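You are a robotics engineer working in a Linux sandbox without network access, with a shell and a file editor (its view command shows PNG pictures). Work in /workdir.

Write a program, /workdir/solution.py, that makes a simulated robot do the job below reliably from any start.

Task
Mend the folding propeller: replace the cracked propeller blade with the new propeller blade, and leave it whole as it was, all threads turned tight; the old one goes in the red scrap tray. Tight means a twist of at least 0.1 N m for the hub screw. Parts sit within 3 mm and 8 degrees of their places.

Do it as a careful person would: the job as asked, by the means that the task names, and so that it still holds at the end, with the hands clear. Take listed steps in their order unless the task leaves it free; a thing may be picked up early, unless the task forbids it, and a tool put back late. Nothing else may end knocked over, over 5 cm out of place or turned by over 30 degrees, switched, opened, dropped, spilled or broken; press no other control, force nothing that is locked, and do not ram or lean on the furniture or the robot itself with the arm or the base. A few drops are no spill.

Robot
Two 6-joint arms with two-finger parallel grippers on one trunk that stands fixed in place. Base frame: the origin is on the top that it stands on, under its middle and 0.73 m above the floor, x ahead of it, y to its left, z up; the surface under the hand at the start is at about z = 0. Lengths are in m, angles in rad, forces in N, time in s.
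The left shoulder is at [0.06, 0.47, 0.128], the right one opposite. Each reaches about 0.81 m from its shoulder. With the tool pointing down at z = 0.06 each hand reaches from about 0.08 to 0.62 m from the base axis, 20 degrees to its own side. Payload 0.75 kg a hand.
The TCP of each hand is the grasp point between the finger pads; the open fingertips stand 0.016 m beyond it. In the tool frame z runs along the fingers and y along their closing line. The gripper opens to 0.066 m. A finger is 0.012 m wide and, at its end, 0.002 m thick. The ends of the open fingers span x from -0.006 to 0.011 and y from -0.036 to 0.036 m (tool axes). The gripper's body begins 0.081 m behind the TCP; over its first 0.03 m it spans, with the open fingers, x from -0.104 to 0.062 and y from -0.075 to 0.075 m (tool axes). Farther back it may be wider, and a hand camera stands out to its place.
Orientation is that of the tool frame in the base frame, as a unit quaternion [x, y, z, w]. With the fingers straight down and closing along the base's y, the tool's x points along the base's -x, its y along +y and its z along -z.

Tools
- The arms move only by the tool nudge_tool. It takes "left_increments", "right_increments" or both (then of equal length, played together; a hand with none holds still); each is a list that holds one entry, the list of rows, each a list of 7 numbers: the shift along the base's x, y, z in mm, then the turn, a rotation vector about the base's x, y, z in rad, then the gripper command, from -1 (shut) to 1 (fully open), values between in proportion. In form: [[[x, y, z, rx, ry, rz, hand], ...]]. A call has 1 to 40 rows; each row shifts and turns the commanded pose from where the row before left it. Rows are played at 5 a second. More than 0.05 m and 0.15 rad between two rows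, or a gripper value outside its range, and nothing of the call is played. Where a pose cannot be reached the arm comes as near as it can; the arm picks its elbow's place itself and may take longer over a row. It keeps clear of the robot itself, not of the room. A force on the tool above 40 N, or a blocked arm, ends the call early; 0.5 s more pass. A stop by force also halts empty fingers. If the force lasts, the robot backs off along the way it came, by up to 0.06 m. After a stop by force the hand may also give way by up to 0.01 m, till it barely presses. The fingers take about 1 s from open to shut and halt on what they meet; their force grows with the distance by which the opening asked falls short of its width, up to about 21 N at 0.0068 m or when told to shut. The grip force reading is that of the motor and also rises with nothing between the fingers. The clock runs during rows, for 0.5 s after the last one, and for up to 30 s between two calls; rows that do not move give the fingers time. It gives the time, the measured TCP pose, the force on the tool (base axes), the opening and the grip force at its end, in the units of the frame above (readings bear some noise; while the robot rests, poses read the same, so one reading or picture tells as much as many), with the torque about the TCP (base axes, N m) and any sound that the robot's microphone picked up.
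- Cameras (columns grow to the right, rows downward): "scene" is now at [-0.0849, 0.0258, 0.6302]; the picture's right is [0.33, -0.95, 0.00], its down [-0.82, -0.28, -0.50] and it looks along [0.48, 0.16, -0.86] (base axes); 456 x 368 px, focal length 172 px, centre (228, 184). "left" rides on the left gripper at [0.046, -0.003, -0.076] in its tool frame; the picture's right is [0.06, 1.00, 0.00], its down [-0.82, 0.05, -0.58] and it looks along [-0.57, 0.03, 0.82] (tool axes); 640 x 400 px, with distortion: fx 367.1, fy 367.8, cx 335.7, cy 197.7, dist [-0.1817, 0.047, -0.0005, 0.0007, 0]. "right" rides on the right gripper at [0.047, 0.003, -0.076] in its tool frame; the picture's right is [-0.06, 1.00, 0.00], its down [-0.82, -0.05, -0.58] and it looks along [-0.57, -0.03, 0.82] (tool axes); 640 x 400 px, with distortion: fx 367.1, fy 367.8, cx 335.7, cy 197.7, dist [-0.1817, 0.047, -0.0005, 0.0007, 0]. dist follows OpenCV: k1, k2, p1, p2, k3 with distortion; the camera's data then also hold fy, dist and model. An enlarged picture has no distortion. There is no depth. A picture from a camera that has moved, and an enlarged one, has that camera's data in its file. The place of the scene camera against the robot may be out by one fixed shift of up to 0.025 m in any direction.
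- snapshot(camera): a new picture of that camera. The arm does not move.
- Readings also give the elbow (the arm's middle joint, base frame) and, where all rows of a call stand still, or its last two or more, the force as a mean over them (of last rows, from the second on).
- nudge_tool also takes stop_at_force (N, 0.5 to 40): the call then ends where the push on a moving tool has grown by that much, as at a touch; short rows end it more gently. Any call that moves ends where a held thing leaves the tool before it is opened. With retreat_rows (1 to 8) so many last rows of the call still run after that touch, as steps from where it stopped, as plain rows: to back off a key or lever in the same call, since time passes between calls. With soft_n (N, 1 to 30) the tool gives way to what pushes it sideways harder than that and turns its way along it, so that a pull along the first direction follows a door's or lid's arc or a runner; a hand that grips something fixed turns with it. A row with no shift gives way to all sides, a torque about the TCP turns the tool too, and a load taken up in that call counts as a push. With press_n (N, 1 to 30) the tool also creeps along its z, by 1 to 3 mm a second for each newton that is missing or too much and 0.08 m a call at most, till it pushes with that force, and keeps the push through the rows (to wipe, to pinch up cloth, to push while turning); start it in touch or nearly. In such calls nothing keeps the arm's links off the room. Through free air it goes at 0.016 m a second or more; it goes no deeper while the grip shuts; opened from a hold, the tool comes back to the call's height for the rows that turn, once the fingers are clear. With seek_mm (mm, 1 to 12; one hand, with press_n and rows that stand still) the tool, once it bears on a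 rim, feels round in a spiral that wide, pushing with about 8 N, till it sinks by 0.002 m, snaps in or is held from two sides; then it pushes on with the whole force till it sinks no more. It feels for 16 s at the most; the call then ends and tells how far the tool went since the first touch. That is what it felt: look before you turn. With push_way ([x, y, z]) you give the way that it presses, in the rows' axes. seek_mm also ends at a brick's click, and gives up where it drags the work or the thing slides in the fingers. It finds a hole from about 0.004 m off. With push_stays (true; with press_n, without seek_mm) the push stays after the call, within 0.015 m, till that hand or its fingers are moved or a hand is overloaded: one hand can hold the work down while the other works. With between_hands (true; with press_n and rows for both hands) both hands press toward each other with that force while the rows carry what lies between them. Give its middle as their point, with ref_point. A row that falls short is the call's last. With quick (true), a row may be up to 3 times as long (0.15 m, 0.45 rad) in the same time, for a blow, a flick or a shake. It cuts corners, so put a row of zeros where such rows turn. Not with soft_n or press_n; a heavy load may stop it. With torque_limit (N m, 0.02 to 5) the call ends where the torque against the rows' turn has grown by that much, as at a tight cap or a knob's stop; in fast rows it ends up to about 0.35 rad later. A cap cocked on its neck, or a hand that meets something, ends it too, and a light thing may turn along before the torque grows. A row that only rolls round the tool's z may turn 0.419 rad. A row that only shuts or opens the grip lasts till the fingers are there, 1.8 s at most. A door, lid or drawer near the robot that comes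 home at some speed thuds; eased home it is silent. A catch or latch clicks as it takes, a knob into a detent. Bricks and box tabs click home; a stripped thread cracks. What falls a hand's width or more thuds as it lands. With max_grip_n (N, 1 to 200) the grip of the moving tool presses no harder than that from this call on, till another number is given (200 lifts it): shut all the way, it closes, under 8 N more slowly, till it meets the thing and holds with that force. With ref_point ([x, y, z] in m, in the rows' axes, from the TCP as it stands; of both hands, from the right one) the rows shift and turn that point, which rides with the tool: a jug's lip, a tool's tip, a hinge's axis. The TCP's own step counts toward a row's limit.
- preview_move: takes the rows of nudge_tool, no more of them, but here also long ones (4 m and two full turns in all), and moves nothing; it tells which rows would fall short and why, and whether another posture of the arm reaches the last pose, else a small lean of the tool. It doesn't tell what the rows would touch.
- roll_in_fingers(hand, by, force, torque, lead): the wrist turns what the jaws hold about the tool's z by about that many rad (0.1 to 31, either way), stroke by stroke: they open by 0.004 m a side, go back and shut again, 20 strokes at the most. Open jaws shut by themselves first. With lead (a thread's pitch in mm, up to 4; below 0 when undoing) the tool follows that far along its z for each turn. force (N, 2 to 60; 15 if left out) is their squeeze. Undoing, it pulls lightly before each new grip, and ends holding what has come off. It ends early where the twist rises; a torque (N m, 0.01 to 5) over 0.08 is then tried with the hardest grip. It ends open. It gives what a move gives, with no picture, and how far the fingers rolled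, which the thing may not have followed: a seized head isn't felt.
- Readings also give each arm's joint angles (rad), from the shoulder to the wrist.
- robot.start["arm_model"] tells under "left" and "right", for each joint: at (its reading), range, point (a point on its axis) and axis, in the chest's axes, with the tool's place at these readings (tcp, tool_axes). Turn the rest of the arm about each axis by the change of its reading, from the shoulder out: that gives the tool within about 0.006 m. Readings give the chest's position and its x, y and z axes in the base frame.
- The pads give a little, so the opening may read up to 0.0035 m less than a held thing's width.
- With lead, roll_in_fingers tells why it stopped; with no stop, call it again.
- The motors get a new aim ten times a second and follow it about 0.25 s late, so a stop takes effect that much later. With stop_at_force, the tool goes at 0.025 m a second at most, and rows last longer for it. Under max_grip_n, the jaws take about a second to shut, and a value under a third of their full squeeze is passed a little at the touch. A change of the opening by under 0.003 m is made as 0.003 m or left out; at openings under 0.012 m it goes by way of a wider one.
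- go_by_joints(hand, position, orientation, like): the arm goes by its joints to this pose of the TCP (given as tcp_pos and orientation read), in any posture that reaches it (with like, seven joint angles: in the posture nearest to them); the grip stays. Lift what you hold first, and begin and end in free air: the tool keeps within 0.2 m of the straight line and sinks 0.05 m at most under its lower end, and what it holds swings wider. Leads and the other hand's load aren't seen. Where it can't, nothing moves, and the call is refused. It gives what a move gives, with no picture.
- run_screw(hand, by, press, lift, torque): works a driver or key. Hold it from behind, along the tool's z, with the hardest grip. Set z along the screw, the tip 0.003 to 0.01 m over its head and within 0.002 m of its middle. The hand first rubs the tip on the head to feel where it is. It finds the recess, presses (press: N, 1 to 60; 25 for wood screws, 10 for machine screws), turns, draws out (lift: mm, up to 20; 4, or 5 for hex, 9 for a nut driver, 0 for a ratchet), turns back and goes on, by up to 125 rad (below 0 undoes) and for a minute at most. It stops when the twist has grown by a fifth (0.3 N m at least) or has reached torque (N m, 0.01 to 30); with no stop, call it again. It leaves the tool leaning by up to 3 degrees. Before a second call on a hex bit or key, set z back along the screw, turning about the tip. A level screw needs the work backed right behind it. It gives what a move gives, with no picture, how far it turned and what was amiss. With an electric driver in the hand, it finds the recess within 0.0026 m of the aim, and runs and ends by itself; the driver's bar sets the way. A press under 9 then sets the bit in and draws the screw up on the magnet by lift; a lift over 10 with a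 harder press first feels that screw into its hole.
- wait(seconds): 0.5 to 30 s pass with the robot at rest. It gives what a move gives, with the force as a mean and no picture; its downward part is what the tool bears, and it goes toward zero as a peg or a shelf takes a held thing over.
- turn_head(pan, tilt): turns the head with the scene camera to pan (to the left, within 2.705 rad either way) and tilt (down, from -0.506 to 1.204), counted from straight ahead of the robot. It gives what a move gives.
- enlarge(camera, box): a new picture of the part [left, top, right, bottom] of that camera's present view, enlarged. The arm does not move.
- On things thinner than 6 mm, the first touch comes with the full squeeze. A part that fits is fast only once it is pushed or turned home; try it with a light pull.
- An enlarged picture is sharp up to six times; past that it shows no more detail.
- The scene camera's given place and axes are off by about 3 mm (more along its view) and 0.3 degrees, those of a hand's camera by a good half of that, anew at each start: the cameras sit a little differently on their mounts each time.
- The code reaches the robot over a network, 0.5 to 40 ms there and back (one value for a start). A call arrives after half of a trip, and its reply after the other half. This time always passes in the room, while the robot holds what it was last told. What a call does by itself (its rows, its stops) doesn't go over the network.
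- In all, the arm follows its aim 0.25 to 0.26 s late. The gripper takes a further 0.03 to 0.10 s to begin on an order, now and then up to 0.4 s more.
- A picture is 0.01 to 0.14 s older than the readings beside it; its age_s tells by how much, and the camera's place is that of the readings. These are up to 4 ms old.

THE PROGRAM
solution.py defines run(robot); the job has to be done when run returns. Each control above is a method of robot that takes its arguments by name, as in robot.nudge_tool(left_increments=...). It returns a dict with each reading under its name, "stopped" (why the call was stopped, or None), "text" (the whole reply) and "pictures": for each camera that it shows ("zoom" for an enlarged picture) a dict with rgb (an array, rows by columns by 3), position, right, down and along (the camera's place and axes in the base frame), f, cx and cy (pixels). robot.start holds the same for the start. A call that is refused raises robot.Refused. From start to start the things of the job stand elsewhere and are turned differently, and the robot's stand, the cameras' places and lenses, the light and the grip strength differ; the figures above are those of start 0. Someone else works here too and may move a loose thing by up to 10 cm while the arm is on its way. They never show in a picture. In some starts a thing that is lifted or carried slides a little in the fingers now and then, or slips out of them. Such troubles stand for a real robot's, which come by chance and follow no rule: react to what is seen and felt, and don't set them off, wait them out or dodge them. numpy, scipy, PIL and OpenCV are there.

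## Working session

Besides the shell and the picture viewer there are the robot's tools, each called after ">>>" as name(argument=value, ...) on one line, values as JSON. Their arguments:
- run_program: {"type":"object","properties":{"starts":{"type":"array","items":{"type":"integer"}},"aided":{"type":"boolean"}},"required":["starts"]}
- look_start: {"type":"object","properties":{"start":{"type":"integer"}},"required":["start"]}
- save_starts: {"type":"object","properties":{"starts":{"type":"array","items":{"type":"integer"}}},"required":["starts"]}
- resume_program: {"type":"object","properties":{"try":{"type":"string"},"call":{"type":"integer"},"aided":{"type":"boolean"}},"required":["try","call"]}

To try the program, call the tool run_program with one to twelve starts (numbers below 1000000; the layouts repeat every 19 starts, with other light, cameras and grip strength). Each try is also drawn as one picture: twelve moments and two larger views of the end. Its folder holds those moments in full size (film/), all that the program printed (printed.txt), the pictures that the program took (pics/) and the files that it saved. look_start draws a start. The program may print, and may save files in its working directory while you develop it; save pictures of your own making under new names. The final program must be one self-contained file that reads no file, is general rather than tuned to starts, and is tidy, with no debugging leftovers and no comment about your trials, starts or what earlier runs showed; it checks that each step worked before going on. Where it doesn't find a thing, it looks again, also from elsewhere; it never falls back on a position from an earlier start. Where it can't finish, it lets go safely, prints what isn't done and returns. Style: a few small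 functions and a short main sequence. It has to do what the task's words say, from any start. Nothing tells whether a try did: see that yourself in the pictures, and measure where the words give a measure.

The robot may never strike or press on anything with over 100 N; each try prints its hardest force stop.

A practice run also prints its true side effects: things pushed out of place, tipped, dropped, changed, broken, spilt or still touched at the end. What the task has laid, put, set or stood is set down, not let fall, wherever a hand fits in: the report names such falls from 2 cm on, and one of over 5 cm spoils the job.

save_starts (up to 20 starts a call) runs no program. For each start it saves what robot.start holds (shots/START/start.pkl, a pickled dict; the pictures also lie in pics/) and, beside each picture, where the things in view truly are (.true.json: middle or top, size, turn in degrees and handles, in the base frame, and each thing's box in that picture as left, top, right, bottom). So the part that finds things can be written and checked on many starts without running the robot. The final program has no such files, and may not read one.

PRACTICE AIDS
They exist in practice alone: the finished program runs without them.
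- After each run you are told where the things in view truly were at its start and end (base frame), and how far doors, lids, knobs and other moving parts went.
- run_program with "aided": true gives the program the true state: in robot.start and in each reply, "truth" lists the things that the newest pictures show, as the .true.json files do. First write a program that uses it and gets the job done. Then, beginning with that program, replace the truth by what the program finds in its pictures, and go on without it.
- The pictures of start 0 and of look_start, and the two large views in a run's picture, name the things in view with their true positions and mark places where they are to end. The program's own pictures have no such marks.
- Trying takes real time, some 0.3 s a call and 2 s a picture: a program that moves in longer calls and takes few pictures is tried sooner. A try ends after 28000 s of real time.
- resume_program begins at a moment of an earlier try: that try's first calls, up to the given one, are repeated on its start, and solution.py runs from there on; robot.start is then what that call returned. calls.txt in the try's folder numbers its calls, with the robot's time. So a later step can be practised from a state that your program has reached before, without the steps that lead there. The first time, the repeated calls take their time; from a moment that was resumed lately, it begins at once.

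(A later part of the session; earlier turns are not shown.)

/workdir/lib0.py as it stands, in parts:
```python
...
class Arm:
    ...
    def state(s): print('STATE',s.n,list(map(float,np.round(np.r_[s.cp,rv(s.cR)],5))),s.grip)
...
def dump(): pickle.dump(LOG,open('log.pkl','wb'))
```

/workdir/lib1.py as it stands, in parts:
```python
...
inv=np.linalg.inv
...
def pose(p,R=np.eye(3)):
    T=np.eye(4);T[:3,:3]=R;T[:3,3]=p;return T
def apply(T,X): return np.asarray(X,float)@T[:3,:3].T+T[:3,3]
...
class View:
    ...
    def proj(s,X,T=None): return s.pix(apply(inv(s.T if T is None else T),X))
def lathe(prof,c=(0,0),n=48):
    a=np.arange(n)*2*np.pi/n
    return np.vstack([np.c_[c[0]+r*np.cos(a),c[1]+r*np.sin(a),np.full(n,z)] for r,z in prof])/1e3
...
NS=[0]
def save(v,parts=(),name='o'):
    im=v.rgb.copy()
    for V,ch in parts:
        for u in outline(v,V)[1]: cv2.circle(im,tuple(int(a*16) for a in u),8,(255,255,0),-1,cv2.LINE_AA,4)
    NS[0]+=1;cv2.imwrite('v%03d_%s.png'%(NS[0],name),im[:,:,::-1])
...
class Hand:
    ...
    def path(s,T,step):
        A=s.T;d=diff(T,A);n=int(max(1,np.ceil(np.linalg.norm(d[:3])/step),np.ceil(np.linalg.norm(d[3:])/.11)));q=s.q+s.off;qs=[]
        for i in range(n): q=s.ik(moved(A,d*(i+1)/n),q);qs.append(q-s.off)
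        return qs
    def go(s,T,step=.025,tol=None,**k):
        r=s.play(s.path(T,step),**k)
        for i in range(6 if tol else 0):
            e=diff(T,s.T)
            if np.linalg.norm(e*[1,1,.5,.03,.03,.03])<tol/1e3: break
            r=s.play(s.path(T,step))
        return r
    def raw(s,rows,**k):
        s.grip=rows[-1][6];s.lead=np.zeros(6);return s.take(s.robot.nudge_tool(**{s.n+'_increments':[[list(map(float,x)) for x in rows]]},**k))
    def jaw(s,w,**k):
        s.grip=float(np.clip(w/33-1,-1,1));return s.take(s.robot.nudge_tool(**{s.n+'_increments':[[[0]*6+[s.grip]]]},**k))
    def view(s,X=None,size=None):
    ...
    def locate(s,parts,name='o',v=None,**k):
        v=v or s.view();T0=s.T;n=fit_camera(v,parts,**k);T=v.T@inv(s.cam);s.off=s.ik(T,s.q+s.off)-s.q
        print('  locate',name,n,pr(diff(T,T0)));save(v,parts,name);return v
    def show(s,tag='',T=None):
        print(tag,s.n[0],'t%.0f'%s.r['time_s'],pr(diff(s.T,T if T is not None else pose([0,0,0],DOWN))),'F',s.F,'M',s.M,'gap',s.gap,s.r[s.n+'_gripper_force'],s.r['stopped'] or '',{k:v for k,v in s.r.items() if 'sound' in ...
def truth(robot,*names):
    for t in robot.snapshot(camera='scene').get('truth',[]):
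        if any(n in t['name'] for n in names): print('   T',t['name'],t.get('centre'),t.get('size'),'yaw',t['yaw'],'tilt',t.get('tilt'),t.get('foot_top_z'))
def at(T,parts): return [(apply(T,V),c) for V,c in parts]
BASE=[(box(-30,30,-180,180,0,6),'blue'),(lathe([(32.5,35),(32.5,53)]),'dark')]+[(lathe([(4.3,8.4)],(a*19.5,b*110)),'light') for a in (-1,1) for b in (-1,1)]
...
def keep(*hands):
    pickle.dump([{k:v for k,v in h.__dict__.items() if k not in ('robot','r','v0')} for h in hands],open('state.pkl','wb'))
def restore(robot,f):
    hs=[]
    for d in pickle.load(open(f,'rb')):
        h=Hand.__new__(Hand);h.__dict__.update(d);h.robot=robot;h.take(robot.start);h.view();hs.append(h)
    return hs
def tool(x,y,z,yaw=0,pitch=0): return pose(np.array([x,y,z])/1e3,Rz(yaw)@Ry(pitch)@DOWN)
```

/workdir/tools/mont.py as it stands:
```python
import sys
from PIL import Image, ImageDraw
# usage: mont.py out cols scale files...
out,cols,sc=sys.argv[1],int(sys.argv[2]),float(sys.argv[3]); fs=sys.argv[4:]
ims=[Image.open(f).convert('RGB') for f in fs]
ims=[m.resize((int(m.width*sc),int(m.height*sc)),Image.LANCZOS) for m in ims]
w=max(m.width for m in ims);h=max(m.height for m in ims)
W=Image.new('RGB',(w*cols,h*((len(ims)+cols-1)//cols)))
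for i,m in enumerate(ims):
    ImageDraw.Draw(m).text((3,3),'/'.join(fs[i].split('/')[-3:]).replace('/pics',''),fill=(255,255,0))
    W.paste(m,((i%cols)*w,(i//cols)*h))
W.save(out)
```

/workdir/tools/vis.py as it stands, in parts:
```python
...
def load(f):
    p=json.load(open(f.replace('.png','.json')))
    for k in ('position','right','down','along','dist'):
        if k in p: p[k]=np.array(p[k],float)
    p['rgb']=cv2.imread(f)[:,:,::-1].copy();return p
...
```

>>> run_program(starts=[0], aided=true)

```text
start 0: the program ran to its end; ended at 57 s after 88 calls; force stops 0; side effects: pr spinner is still touched; picture: runs/007_start0/film.png
truly, at the start (base frame, m): propeller blade middle [0.305, 0.096, 0.067], turned 90.0 degrees; propeller blade middle [0.125, 0.093, 0.005], turned -66.0 degrees; hub plate middle [0.305, 0.0, 0.08], turned -90.0 degrees; spinner cap middle [0.305, 0.0, 0.094], turned -90.0 degrees; cracked propeller blade middle [0.305, -0.096, 0.067], turned -90.0 degrees; scrap top [0.42, 0.22, 0.004], turned -90.0 degrees; red scrap tray middle [0.42, 0.22, 0.011], turned -90.0 degrees; screw block middle [0.43, 0.017, 0.004], turned -120.0 degrees; propeller leaflet middle [0.589, 0.02, 0.133], turned -89.0 degrees; cross screwdriver middle [0.115, -0.178, 0.015], turned 106.0 degrees; gimbal yoke middle [0.57, -0.33, 0.033], turned -92.0 degrees; camera lens middle [0.41, 0.455, 0.015], turned -90.0 degrees; lens cap middle [0.225, 0.455, 0.006], turned -90.0 degrees
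truly, at the end (base frame, m): propeller blade middle [0.305, 0.096, 0.067], turned 90.0 degrees; propeller blade middle [0.125, 0.093, 0.005], turned -66.0 degrees; hub plate middle [0.305, 0.0, 0.08], turned -90.0 degrees; spinner cap middle [0.305, 0.002, 0.127], turned -90.0 degrees; cracked propeller blade middle [0.305, -0.096, 0.067], turned -90.0 degrees; scrap top [0.42, 0.22, 0.004], turned -90.0 degrees; screw block middle [0.43, 0.017, 0.004], turned -120.0 degrees; red scrap tray middle [0.42, 0.22, 0.011], turned -90.0 degrees; propeller leaflet middle [0.589, 0.02, 0.133], turned -89.0 degrees; cross screwdriver middle [0.115, -0.178, 0.015], turned 106.0 degrees; lens cap middle [0.225, 0.455, 0.006], turned -90.0 degrees; camera lens middle [0.41, 0.455, 0.015], turned -90.0 degrees; large silver thumb nut middle [0.225, 0.53, 0.007], turned -90.0 degrees; survey camera middle [0.41, 0.565, 0.022], turned -90.0 degrees; pan motor middle [0.225, 0.605, 0.01], turned -90.0 degrees; gimbal yoke middle [0.57, -0.33, 0.033], turned -92.0 degrees
  -3. ] M [ 0.18 -0.05  0.02] gap 0.066 0.1  
  locate o (160, 198) [ 0.1  0.4 -0.2  0.  -0.1  0. ]
go r t35 [ 0.1 -0.1 -0.5 -0.1  0.   0. ] F [ 9.  18.2  3.4] M [-0.32  0.13  0.01] gap 0.066 0.1  
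  locate o (163, 202) [ 0.1 -0.2 -0.1 -0.   0.  -0. ]
go r t40 [ 0.2 -1.   0.9 -0.1 -0.2 -0.2] F [ -6.3 -12.9  -3.6] M [ 0.25 -0.15  0.05] gap 0.066 0.1  
  locate o (165, 212) [-0.1 -0.1  0.1 -0.   0.   0. ]
go r t43 [-0.  -0.2 -0.4 -0.1  0.2 -0.1] F [ 4.9 11.3 -0.9] M [ 0.03 -0.15  0.01] gap 0.066 0.2  
  locate o (174, 217) [ 0.   0.1  0.   0.  -0.  -0. ]
go r t48 [-0.8  1.9  0.   0.3 -0.1  0.3] F [ 5.  10.9  2.1] M [-0.33  0.21 -0.04] gap 0.066 0.1  
  locate o (177, 248) [-0.3 -0.2 -0.5 -0.1  0.1 -0. ]
go r t50 [ 0.2  0.1  0.3 -0.1 -0.1 -0.2] F [-5.  -9.4 -1.8] M [-0.36  0.06  0.01] gap 0.066 0.1  
  locate o (177, 234) [ 0.2  0.2  0.3 -0.   0.   0. ]
shut r t52 [ 0.4 -0.3  0.7 -0.1  0.1 -0.2] F [-4.1 -8.   1.9] M [ 0.04 -0.12  0.  ] gap 0.0276 21.6  
  locate o (160, 222) [ 0.  -0.2 -0.  -0.  -0.  -0. ]
pull r t53 [ 0.1  0.2  6.9 -0.2 -0.3 -0. ] F [ 4.1  8.1 -2.1] M [-0.21  0.22 -0.05] gap 0.0276 21.2  {'heard': 'pop'}
   T spinner cap [0.305, 0.001, 0.1] [0.055, 0.055, 0.035] yaw -90.0 tilt 0 [0.082, 0.118]
   T lens cap [0.225, 0.455, 0.006] [0.044, 0.044, 0.011] yaw -90.0 tilt 0 [0.0, 0.011]
pull r t54 [ 0.3  0.6 11.5 -0.1 -0.3  0.3] F [-0.9 -1.8 -6.3] M [ 0.25 -0.22  0.06] gap 0.0276 20.7  
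   T spinner cap [0.305, 0.001, 0.105] [0.055, 0.055, 0.035] yaw -90.0 tilt 0 [0.087, 0.123]
   T lens cap [0.225, 0.455, 0.006] [0.044, 0.044, 0.011] yaw -90.0 tilt 0 [0.0, 0.011]
pull r t55 [ 0.5  0.9 19.7  0.3  0.1  0.1] F [-3.  -4.8 -7.4] M [ 0.3  -0.24  0.04] gap 0.0276 20.5  
   T spinner cap [0.305, 0.002, 0.113] [0.055, 0.055, 0.035] yaw -90.0 tilt 0 [0.095, 0.131]
   T lens cap [0.225, 0.455, 0.006] [0.044, 0.044, 0.011] yaw -90.0 tilt 0 [0.0, 0.011]
pull r t56 [ 0.7 -0.2 21.1 -0.1  0.1  0.1] F [ 4.   8.9 -2.8] M [ 0.4  -0.07  0.02] gap 0.0276 20.9  
   T spinner cap [0.305, 0.001, 0.114] [0.055, 0.055, 0.035] yaw -90.0 tilt 0 [0.097, 0.132]
   T lens cap [0.225, 0.455, 0.006] [0.044, 0.044, 0.011] yaw -90.0 tilt 0 [0.0, 0.011]
pull r t57 [ 0.4  1.  33.6  0.2 -0.3  0.1] F [-1.2 -3.7 -7.4] M [ 0.38 -0.07  0.02] gap 0.0276 21.0  
   T spinner cap [0.305, 0.002, 0.127] [0.055, 0.055, 0.035] yaw -90.0 tilt 0 [0.109, 0.145]
   T lens cap [0.225, 0.455, 0.006] [0.044, 0.044, 0.011] yaw -90.0 tilt 0 [0.0, 0.011]
  locate o (80, 91) [ 0.6  0.3  0.   0.1 -0.1 -0.1]
```

```bash
cd /workdir; head -22 runs/007_start0/printed.txt | cut -c1-120; cat > e.py <<'EOF'
def run(robot):
    L,R=restore(robot,'/workdir/runs/007_start0/state.pkl')
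    H=pose([.305,0,0])
    R.go(tool(200,-100,140))
    T=tool(200,-100,45);R.go(T,tol=1);R.view()
    for z in (38,34,31,28): T=tool(200,-100,z);R.go(T,step=.002);R.show('down',T)
    R.jaw(50);R.go(tool(200,-100,140));truth(robot,'spinner')
    R.jaw(66)
    for x,y,z,yaw,pit in ((-25,0,150,0,0),(0,0,115,0,0),(-40,0,120,0,-.5),(0,-20,125,1.57,0)):
        T=H@tool(x,y,z,yaw,pit);R.go(T,tol=1);v=R.locate(at(H,BASE));z=R.view(apply(H,[0,0,.075]),50);save(z)
        pickle.dump((v.T@inv(v.T0)),open('T%d.pkl'%NS[0],'wb'))
    keep(L,R)
EOF
cat lib1.py e.py > solution.py
```

```text
[[-0.0603 -0.8169 -0.5736  0.0472]
 [ 0.9982 -0.0484 -0.0361  0.0041]
 [ 0.0017 -0.5748  0.8183 -0.0755]
 [ 0.      0.      0.      1.    ]]
go r t10 [-0.1  0.2 -1.1  0.1 -0.3  0.1] F [ -6.5 -17.2  -7.3] M [ 0.32 -0.01  0.  ] gap 0.066 0.0  
  locate o (167, 236) [ 1.8  0.3  1.9  0.  -0.1 -0. ]
go r t15 [ 0.3  0.4 -1.1 -0.3  0.1 -0.2] F [3.9 8.5 5.2] M [-0.33  0.15 -0.02] gap 0.066 0.1  
  locate o (183, 228) [ 0.1 -0.4  1.3 -0.   0.2 -0. ]
go r t21 [ 0.4  0.2 -0.1  0.3 -0.2 -0.1] F [ 3.8  9.3 -2.2] M [ 0.21 -0.19 -0.04] gap 0.066 0.1  
  locate o (249, 297) [ 0.7  0.4 -0.6  0.1  0.2  0. ]
go r t26 [-0.5  0.4 -1.4 -0.1  0.2  0.1] F [10.9 24.1  3.7] M [-0.38  0.06 -0.01] gap 0.066 0.1  
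  locate o (248, 291) [-0.1 -0.3 -0.2  0.   0.1  0. ]
go r t31 [-0.2 -0.2  2.3  0.1 -0.   0. ] F [ -5.9 -13.2  -3. ] M [ 0.18 -0.05  0.02] gap 0.066 0.1  
  locate o (160, 198) [ 0.1  0.4 -0.2  0.  -0.1  0. ]
go r t35 [ 0.1 -0.1 -0.5 -0.1  0.   0. ] F [ 9.  18.2  3.4] M [-0.32  0.13  0.01] gap 0.066 0.1  
  locate o (163, 202) [ 0.1 -0.2 -0.1 -0.   0.  -0. ]
go r t40 [ 0.2 -1.   0.9 -0.1 -0.2 -0.2] F [ -6.3 -12.9  -3.6] M [ 0.25 -0.15  0.05] gap 0.066 0.1  
  locate o (165, 212) [-0.1 -0.1  0.1 -0.   0.   0. ]
go r t43 [-0.  -0.2 -0.4 -0.1  0.2 -0.1] F [ 4.9 11.3 -0.9] M [ 0.03 -0.15  0.01] gap 0.066 0.2  
  locate o (174, 217) [ 0.   0.1  0.   0.  -0.  -0. ]
go r t48 [-0.8  1.9  0.   0.3 -0.1  0.3] F [ 5.  10.9  2.1] M [-0.33  0.21 -0.04] gap 0.066 0.1  
  locate o (177, 248) [-0.3 -0.2 -0.5 -0.1  0.1 -0. ]
```

>>> resume_program(try="runs/007_start0", call=88, aided=true)

```text
start 0: the program ran to its end; ended at 91 s after 46 calls; force stops 0; side effects: none; picture: runs/008_start0/film.png
truly, at the start (base frame, m): propeller blade middle [0.305, 0.096, 0.067], turned 90.0 degrees; propeller blade middle [0.125, 0.093, 0.005], turned -66.0 degrees; hub plate middle [0.305, 0.0, 0.08], turned -90.0 degrees; spinner cap middle [0.305, 0.0, 0.094], turned -90.0 degrees; cracked propeller blade middle [0.305, -0.096, 0.067], turned -90.0 degrees; scrap top [0.42, 0.22, 0.004], turned -90.0 degrees; red scrap tray middle [0.42, 0.22, 0.011], turned -90.0 degrees; screw block middle [0.43, 0.017, 0.004], turned -120.0 degrees; propeller leaflet middle [0.589, 0.02, 0.133], turned -89.0 degrees; cross screwdriver middle [0.115, -0.178, 0.015], turned 106.0 degrees; gimbal yoke middle [0.57, -0.33, 0.033], turned -92.0 degrees; camera lens middle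 [0.41, 0.455, 0.015], turned -90.0 degrees; lens cap middle [0.225, 0.455, 0.006], turned -90.0 degrees
truly, at the end (base frame, m): propeller blade middle [0.305, 0.096, 0.067], turned 90.0 degrees; propeller blade middle [0.125, 0.093, 0.005], turned -66.0 degrees; hub plate middle [0.305, 0.0, 0.08], turned -90.0 degrees; hub screw middle [0.305, 0.018, 0.073], turned -90.0 degrees; hub screw middle [0.305, -0.018, 0.073], turned -90.0 degrees; spinner cap middle [0.2, -0.109, 0.018], turned -89.0 degrees; cracked propeller blade middle [0.305, -0.096, 0.067], turned -90.0 degrees; scrap top [0.42, 0.22, 0.004], turned -90.0 degrees; screw block middle [0.43, 0.017, 0.004], turned -120.0 degrees; cross screwdriver middle [0.115, -0.178, 0.015], turned 106.0 degrees; propeller leaflet middle [0.589, 0.02, 0.133], turned -89.0 degrees; red scrap tray middle [0.42, 0.22, 0.011], turned -90.0 degrees; lens cap middle [0.225, 0.455, 0.006], turned -90.0 degrees; camera lens middle [0.41, 0.455, 0.015], turned -90.0 degrees; large silver thumb nut middle [0.225, 0.53, 0.007], turned -90.0 degrees; survey camera middle [0.41, 0.565, 0.022], turned -90.0 degrees
down r t63 [ 0.3  1.2 -0.8 -0.5  0.1  0.1] F [0.1 1.1 5.7] M [-0.39  0.01  0.06] gap 0.0276 21.0  
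down r t64 [-0.5  0.2 -0.7 -0.  -0.   0. ] F [ 2.  11.2  0.4] M [-0.46  0.04 -0.03] gap 0.0276 21.0  
down r t65 [-0.3  0.2  1.7  0.3 -0.   0. ] F [-0.4  2.2 17.2] M [-0.64  0.12 -0.04] gap 0.0276 20.7  
down r t66 [-0.2  0.1  2.6  0.4 -0.1 -0.2] F [-3.3 -7.7 20.2] M [-0.28  0.19 -0.07] gap 0.0276 21.1  
   T spinner cap [0.2, -0.109, 0.018] [0.055, 0.055, 0.035] yaw -89.0 tilt 0 [0.0, 0.035]
  locate o (167, 184) [ 0.1 -0.1 -0.1 -0.  -0.  -0. ]
  locate o (92, 104) [-0.1 -0.3 -0.7  0.1  0.   0. ]
  locate o (126, 156) [ 0.1  0.4  0.6  0.  -0.   0. ]
  locate o (117, 130) [-1.6  0.5 -0.2 -0.   0.1 -0. ]
```

```bash
cd /workdir; ls runs/008_start0 runs/008_start0/pics | tr '\n' ' '; python3 tools/mont.py /tmp/m.png 2 1.3 $(ls runs/008_start0/pics/*zoom.png); grep -h -o '{"name": "hub screw[^}]*}' -r runs/008_start0/pics | head -2
```

```text
runs/008_start0: T2.pkl T4.pkl T6.pkl T8.pkl calls.txt film film.png pics printed.txt solution.py state.pkl v001_o.png v002_o.png v003_o.png v004_o.png v005_o.png v006_o.png v007_o.png v008_o.png  runs/008_start0/pics: 099_right.json 099_right.png 100_left.json 100_left.png 101_right.json 101_right.png 107_right.json 107_right.png 115_scene.json 115_scene.png 124_right.json 124_right.png 125_zoom.json 125_zoom.png 133_right.json 133_right.png 134_zoom.json 134_zoom.png 143_right.json 143_right.png 144_zoom.json 144_zoom.png 150_right.json 150_right.png 151_zoom.json 151_zoom.png 
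```

View /tmp/m.png

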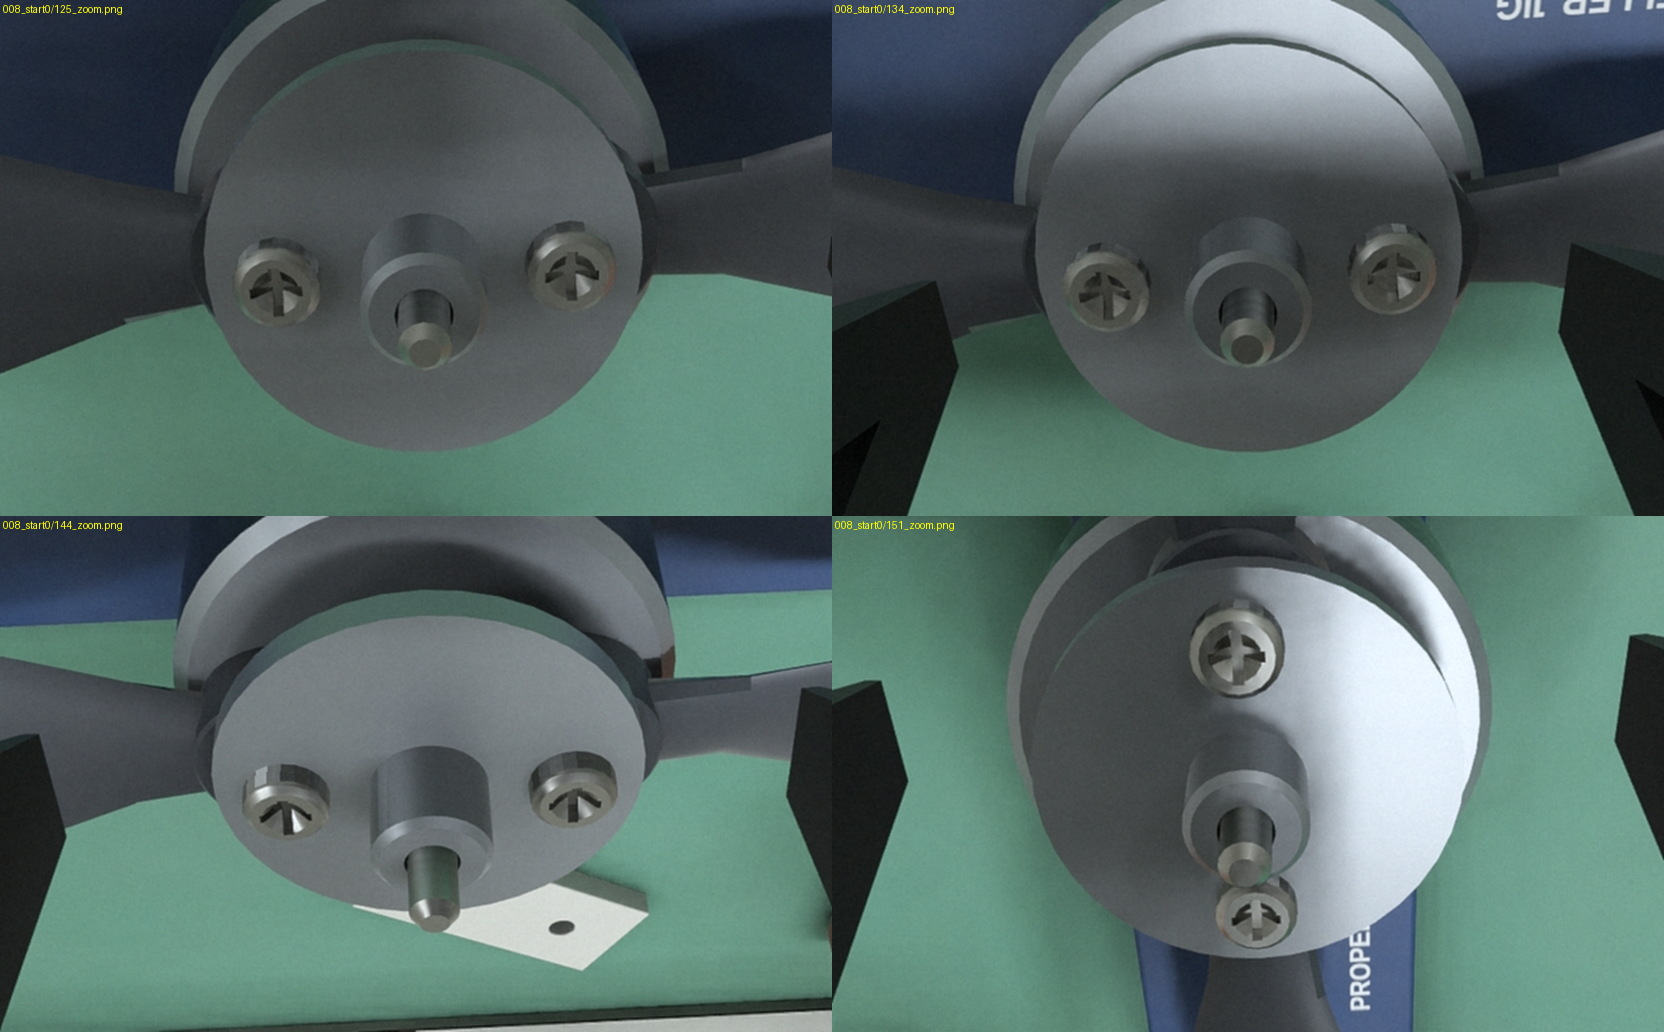

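```bash
cd /workdir
tail -1 runs/008_start0/calls.txt; cat > e.py <<'EOF'
def run(robot):
    L,R=restore(robot,'/workdir/runs/008_start0/state.pkl')
    H=pose([.305,0,0])
    R.go(tool(120,-60,160,0))
    for w in (66,40,20,10,0):
        R.jaw(w);R.raw([[0]*6+[R.grip]]*2);print(w,R.gap);R.view();robot.enlarge(camera='right',box=[190,40,480,221])
    R.jaw(10)
    for yaw in (0,1.57):
        R.go(tool(200,-30,400,yaw,0))
        v=View(robot.snapshot(camera='scene')['pictures']['scene']);u=v.proj(apply(R.T,[0,0,-.03]))
        robot.enlarge(camera='scene',box=[int(a) for a in np.r_[u-[50,40],u+[50,40]]])
    R.go(tool(280,-60,200,0,0))
    L.go(tool(280,100,200,-1.57,-.95));v=L.view();L.view(apply(R.T,[0,0,-.0]),70)
    R.go(tool(280,-60,200,-1.57,0));v=L.view();L.view(apply(R.T,[0,0,-.0]),70)
EOF
cat lib1.py e.py > solution.py
```

```text
134 91.3 s enlarge
```

>>> resume_program(try="runs/008_start0", call=134, aided=true)

```text
start 0: the program ran to its end; ended at 121 s after 37 calls; force stops 0; side effects: none; picture: runs/009_start0/film.png
truly, at the start (base frame, m): propeller blade middle [0.305, 0.096, 0.067], turned 90.0 degrees; propeller blade middle [0.125, 0.093, 0.005], turned -66.0 degrees; hub plate middle [0.305, 0.0, 0.08], turned -90.0 degrees; spinner cap middle [0.305, 0.0, 0.094], turned -90.0 degrees; cracked propeller blade middle [0.305, -0.096, 0.067], turned -90.0 degrees; scrap top [0.42, 0.22, 0.004], turned -90.0 degrees; red scrap tray middle [0.42, 0.22, 0.011], turned -90.0 degrees; screw block middle [0.43, 0.017, 0.004], turned -120.0 degrees; propeller leaflet middle [0.589, 0.02, 0.133], turned -89.0 degrees; cross screwdriver middle [0.115, -0.178, 0.015], turned 106.0 degrees; gimbal yoke middle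 [0.57, -0.33, 0.033], turned -92.0 degrees; camera lens middle [0.41, 0.455, 0.015], turned -90.0 degrees; lens cap middle [0.225, 0.455, 0.006], turned -90.0 degrees
truly, at the end (base frame, m): propeller blade middle [0.305, 0.096, 0.067], turned 90.0 degrees; propeller blade middle [0.125, 0.093, 0.005], turned -66.0 degrees; hub plate middle [0.305, 0.0, 0.08], turned -90.0 degrees; spinner cap middle [0.2, -0.109, 0.018], turned -89.0 degrees; cracked propeller blade middle [0.305, -0.096, 0.067], turned -90.0 degrees; screw block middle [0.43, 0.017, 0.004], turned -120.0 degrees; red scrap tray middle [0.42, 0.22, 0.011], turned -90.0 degrees; cross screwdriver middle [0.115, -0.178, 0.015], turned 106.0 degrees; propeller leaflet middle [0.589, 0.02, 0.133], turned -89.0 degrees; lens cap middle [0.225, 0.455, 0.006], turned -90.0 degrees; camera lens middle [0.41, 0.455, 0.015], turned -90.0 degrees; gimbal yoke middle [0.57, -0.33, 0.033], turned -92.0 degrees
66 0.0658
40 0.0398
20 0.0198
10 0.0094
0 0.0
```

```bash
cd /workdir; python3 tools/mont.py /tmp/m.png 3 1 $(ls runs/009_start0/pics/*zoom.png)
```

```text
(no output)
```

View /tmp/m.png

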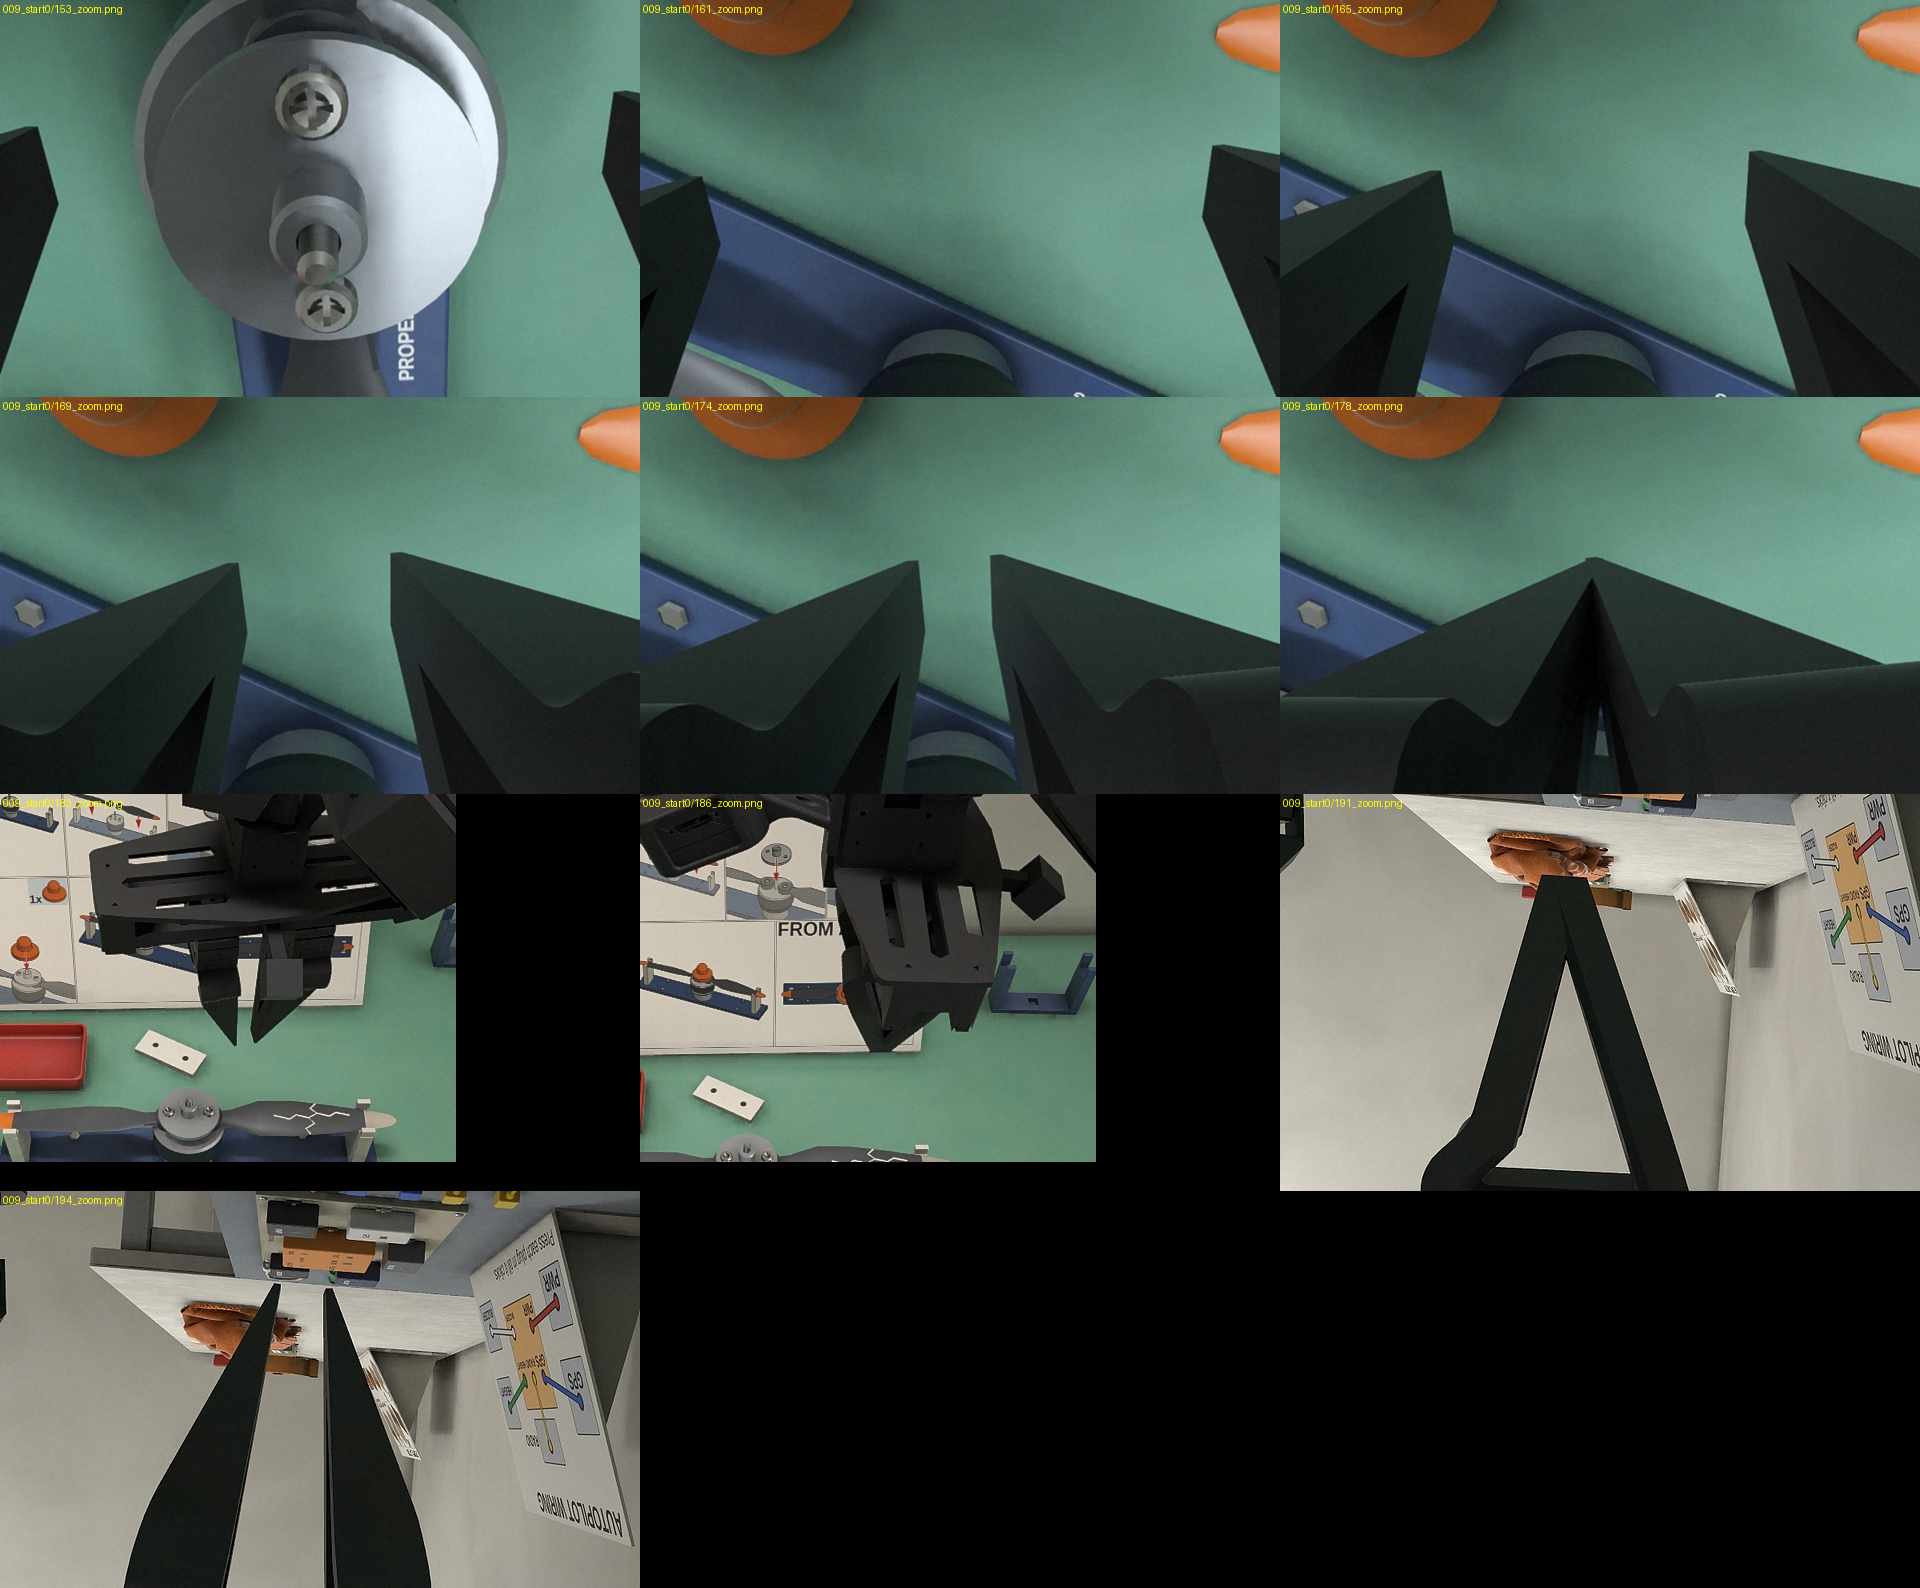

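```bash
cd /workdir; cat > t2.py <<'EOF'
import sys;sys.path.insert(0,'tools')
from ef import *
import pickle
st=pickle.load(open('runs/008_start0/state.pkl','rb'));cam=st[1]['cam']
v=View('runs/009_start0/pics/161_zoom.png');v.T=cam;print(v.f,v.c,cam[:3,3])
D={65.8:[(62,177),(80,244),(573,146),(562,217)],39.8:[(161,171),(173,238),(469,152),(465,223)],19.8:[(238,166),(247,235),(391,156),(391,227)],9.4:[(278,164),(285,234),(350,158),(353,229)]}
for i,s in enumerate((-1,-1,1,1)):
    r=least_squares(lambda x:np.concatenate([v.proj((x+[0,s*g/2,0])/1e3)-np.array(u[i]) for g,u in D.items()]),[0,0,16.]);print(r.x,np.round(r.fun,1))
EOF
python3 t2.py
```

```text
[758.4 758.4] [321.5 346.6] [ 0.0472  0.0041 -0.0755]
[10.7178  0.8591 17.8432] [-0.  -0.5  0.  -0.1 -0.1  0.5  0.1  0.2]
[ 1.0635  0.8921 17.5387] [-0.3  0.   0.8  1.  -0.3  0.  -0.1 -1. ]
[10.9668  0.7217 17.7315] [-0.2 -0.3  0.5 -0.4 -0.3  0.2  0.   0.5]
[ 0.7765  0.7295 18.2529] [-0.   0.6  0.1 -0.2  0.1 -0.2 -0.1 -0.1]
```

```bash
cd /workdir
cat > e.py <<'EOF'
def run(robot):
    L,R=restore(robot,'/workdir/runs/008_start0/state.pkl')
    R.mount=np.array([0,-.8,-1.8])/1e3;R.cam=pose(R.mount)@R.cam
    H=pose([.305,0,0]);M=at(H,BASE+[(lathe([(27,72),(27,76)]),'solid')])
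    def S(z,yaw): return H@tool(0,-18,z,yaw)
    R.go(S(125,1.57));R.locate(M);R.go(S(110,1.57),tol=.5);R.locate(M);R.jaw(18)
    R.go(S(100,1.57),tol=.5);R.locate(M)
    T=S(93,1.57);R.go(T,tol=.5,step=.003);R.show('at',T);R.locate(M);R.show('at',T);R.view(apply(H,[0,-.018,.078]),25)
    R.jaw(0);R.show('shut',T);R.view(apply(H,[0,-.018,.078]),25)
    keep(L,R)
    for i in range(4):
        R.raw([[0,0,0,0,0,.05,-1]]*3);R.show('turn',T)
    R.view(apply(H,[0,-.018,.078]),25);truth(robot,'hub')
    R.jaw(18);R.view(apply(H,[0,-.018,.078]),25)
EOF
cat lib1.py e.py > solution.py
```

```text
(no output)
```

>>> resume_program(try="runs/008_start0", call=134, aided=true)

```text
start 0: the program ran to its end; ended at 116 s after 40 calls; force stops 0; side effects: none; picture: runs/010_start0/film.png
truly, at the start (base frame, m): propeller blade middle [0.305, 0.096, 0.067], turned 90.0 degrees; propeller blade middle [0.125, 0.093, 0.005], turned -66.0 degrees; hub plate middle [0.305, 0.0, 0.08], turned -90.0 degrees; spinner cap middle [0.305, 0.0, 0.094], turned -90.0 degrees; cracked propeller blade middle [0.305, -0.096, 0.067], turned -90.0 degrees; scrap top [0.42, 0.22, 0.004], turned -90.0 degrees; red scrap tray middle [0.42, 0.22, 0.011], turned -90.0 degrees; screw block middle [0.43, 0.017, 0.004], turned -120.0 degrees; propeller leaflet middle [0.589, 0.02, 0.133], turned -89.0 degrees; cross screwdriver middle [0.115, -0.178, 0.015], turned 106.0 degrees; gimbal yoke middle [0.57, -0.33, 0.033], turned -92.0 degrees; camera lens middle [0.41, 0.455, 0.015], turned -90.0 degrees; lens cap middle [0.225, 0.455, 0.006], turned -90.0 degrees
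truly, at the end (base frame, m): propeller blade middle [0.305, 0.096, 0.067], turned 90.0 degrees; propeller blade middle [0.125, 0.093, 0.005], turned -66.0 degrees; hub plate middle [0.305, 0.0, 0.08], turned -90.0 degrees; hub screw middle [0.305, 0.018, 0.073], turned -90.0 degrees; hub screw middle [0.305, -0.018, 0.073], turned -59.0 degrees; spinner cap middle [0.2, -0.109, 0.018], turned -89.0 degrees; cracked propeller blade middle [0.305, -0.096, 0.067], turned -90.0 degrees; scrap top [0.42, 0.22, 0.004], turned -90.0 degrees; screw block middle [0.43, 0.017, 0.004], turned -120.0 degrees; cross screwdriver middle [0.115, -0.178, 0.015], turned 106.0 degrees; propeller leaflet middle [0.589, 0.02, 0.133], turned -89.0 degrees; red scrap tray middle [0.42, 0.22, 0.011], turned -90.0 degrees; lens cap middle [0.225, 0.455, 0.006], turned -90.0 degrees; camera lens middle [0.41, 0.455, 0.015], turned -90.0 degrees; large silver thumb nut middle [0.225, 0.53, 0.007], turned -90.0 degrees; survey camera middle [0.41, 0.565, 0.022], turned -90.0 degrees
  locate o (137, 157) [-0.6  0.9 -1.4 -0.1  0.   0. ]
  locate o (133, 155) [-0.4  0.1 -0.  -0.1  0.   0. ]
  locate o (113, 138) [ 0.1 -0.4 -0.1 -0.   0.   0. ]
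at r t110 [-0.  -0.7 -2.1 -0.2  0.1  0. ] F [ 9.2 20.8  1.4] M [-0.37  0.18  0.  ] gap 0.0182 0.0  
  locate o (130, 153) [ 0.2 -0.3  0.1 -0.   0.1  0. ]
at r t110 [ 0.7  0.5 -1.6 -0.2  0.2  0.1] F [ 9.2 20.8  1.4] M [-0.37  0.18  0.  ] gap 0.0182 0.0  
shut r t110 [ 0.3 -1.1 -1.9 -0.1  0.3  0. ] F [ 6.5 13.6  0.2] M [-0.26  0.02  0.01] gap 0.0097 20.8  
turn r t112 [ 0.7 -1.3 -1.8  0.5  0.8  8.1] F [ 9.6 18.3  2.5] M [-0.39  0.16 -0.04] gap 0.0097 21.4  
turn r t113 [ 1.1 -1.5 -1.6  1.4  1.5 16.6] F [ 8.8 15.   0. ] M [-0.36 -0.01 -0.05] gap 0.0097 20.8  
turn r t114 [ 1.7 -1.6 -1.5  2.2  2.1 25.2] F [ 6.5 12.3  0.4] M [-0.38 -0.04 -0.04] gap 0.0097 20.9  
turn r t115 [ 2.3 -1.6 -0.9  2.9  2.3 33.9] F [-1.  -1.7 -2. ] M [ 0.38 -0.37 -0.04] gap 0.0092 21.0  
   T hub plate [0.305, 0.0, 0.08] [0.054, 0.054, 0.016] yaw -90.0 tilt 0 [0.072, 0.088]
   T hub screw [0.305, 0.018, 0.073] [0.011, 0.011, 0.015] yaw -90.0 tilt 0 [0.065, 0.08]
   T hub screw [0.305, -0.018, 0.073] [0.011, 0.011, 0.015] yaw -59.0 tilt 0 [0.065, 0.08]
```

```bash
cd /workdir; python3 tools/mont.py /tmp/m.png 2 1.2 $(ls runs/010_start0/pics/*zoom.png | tail -4)
```

```text
(no output)
```

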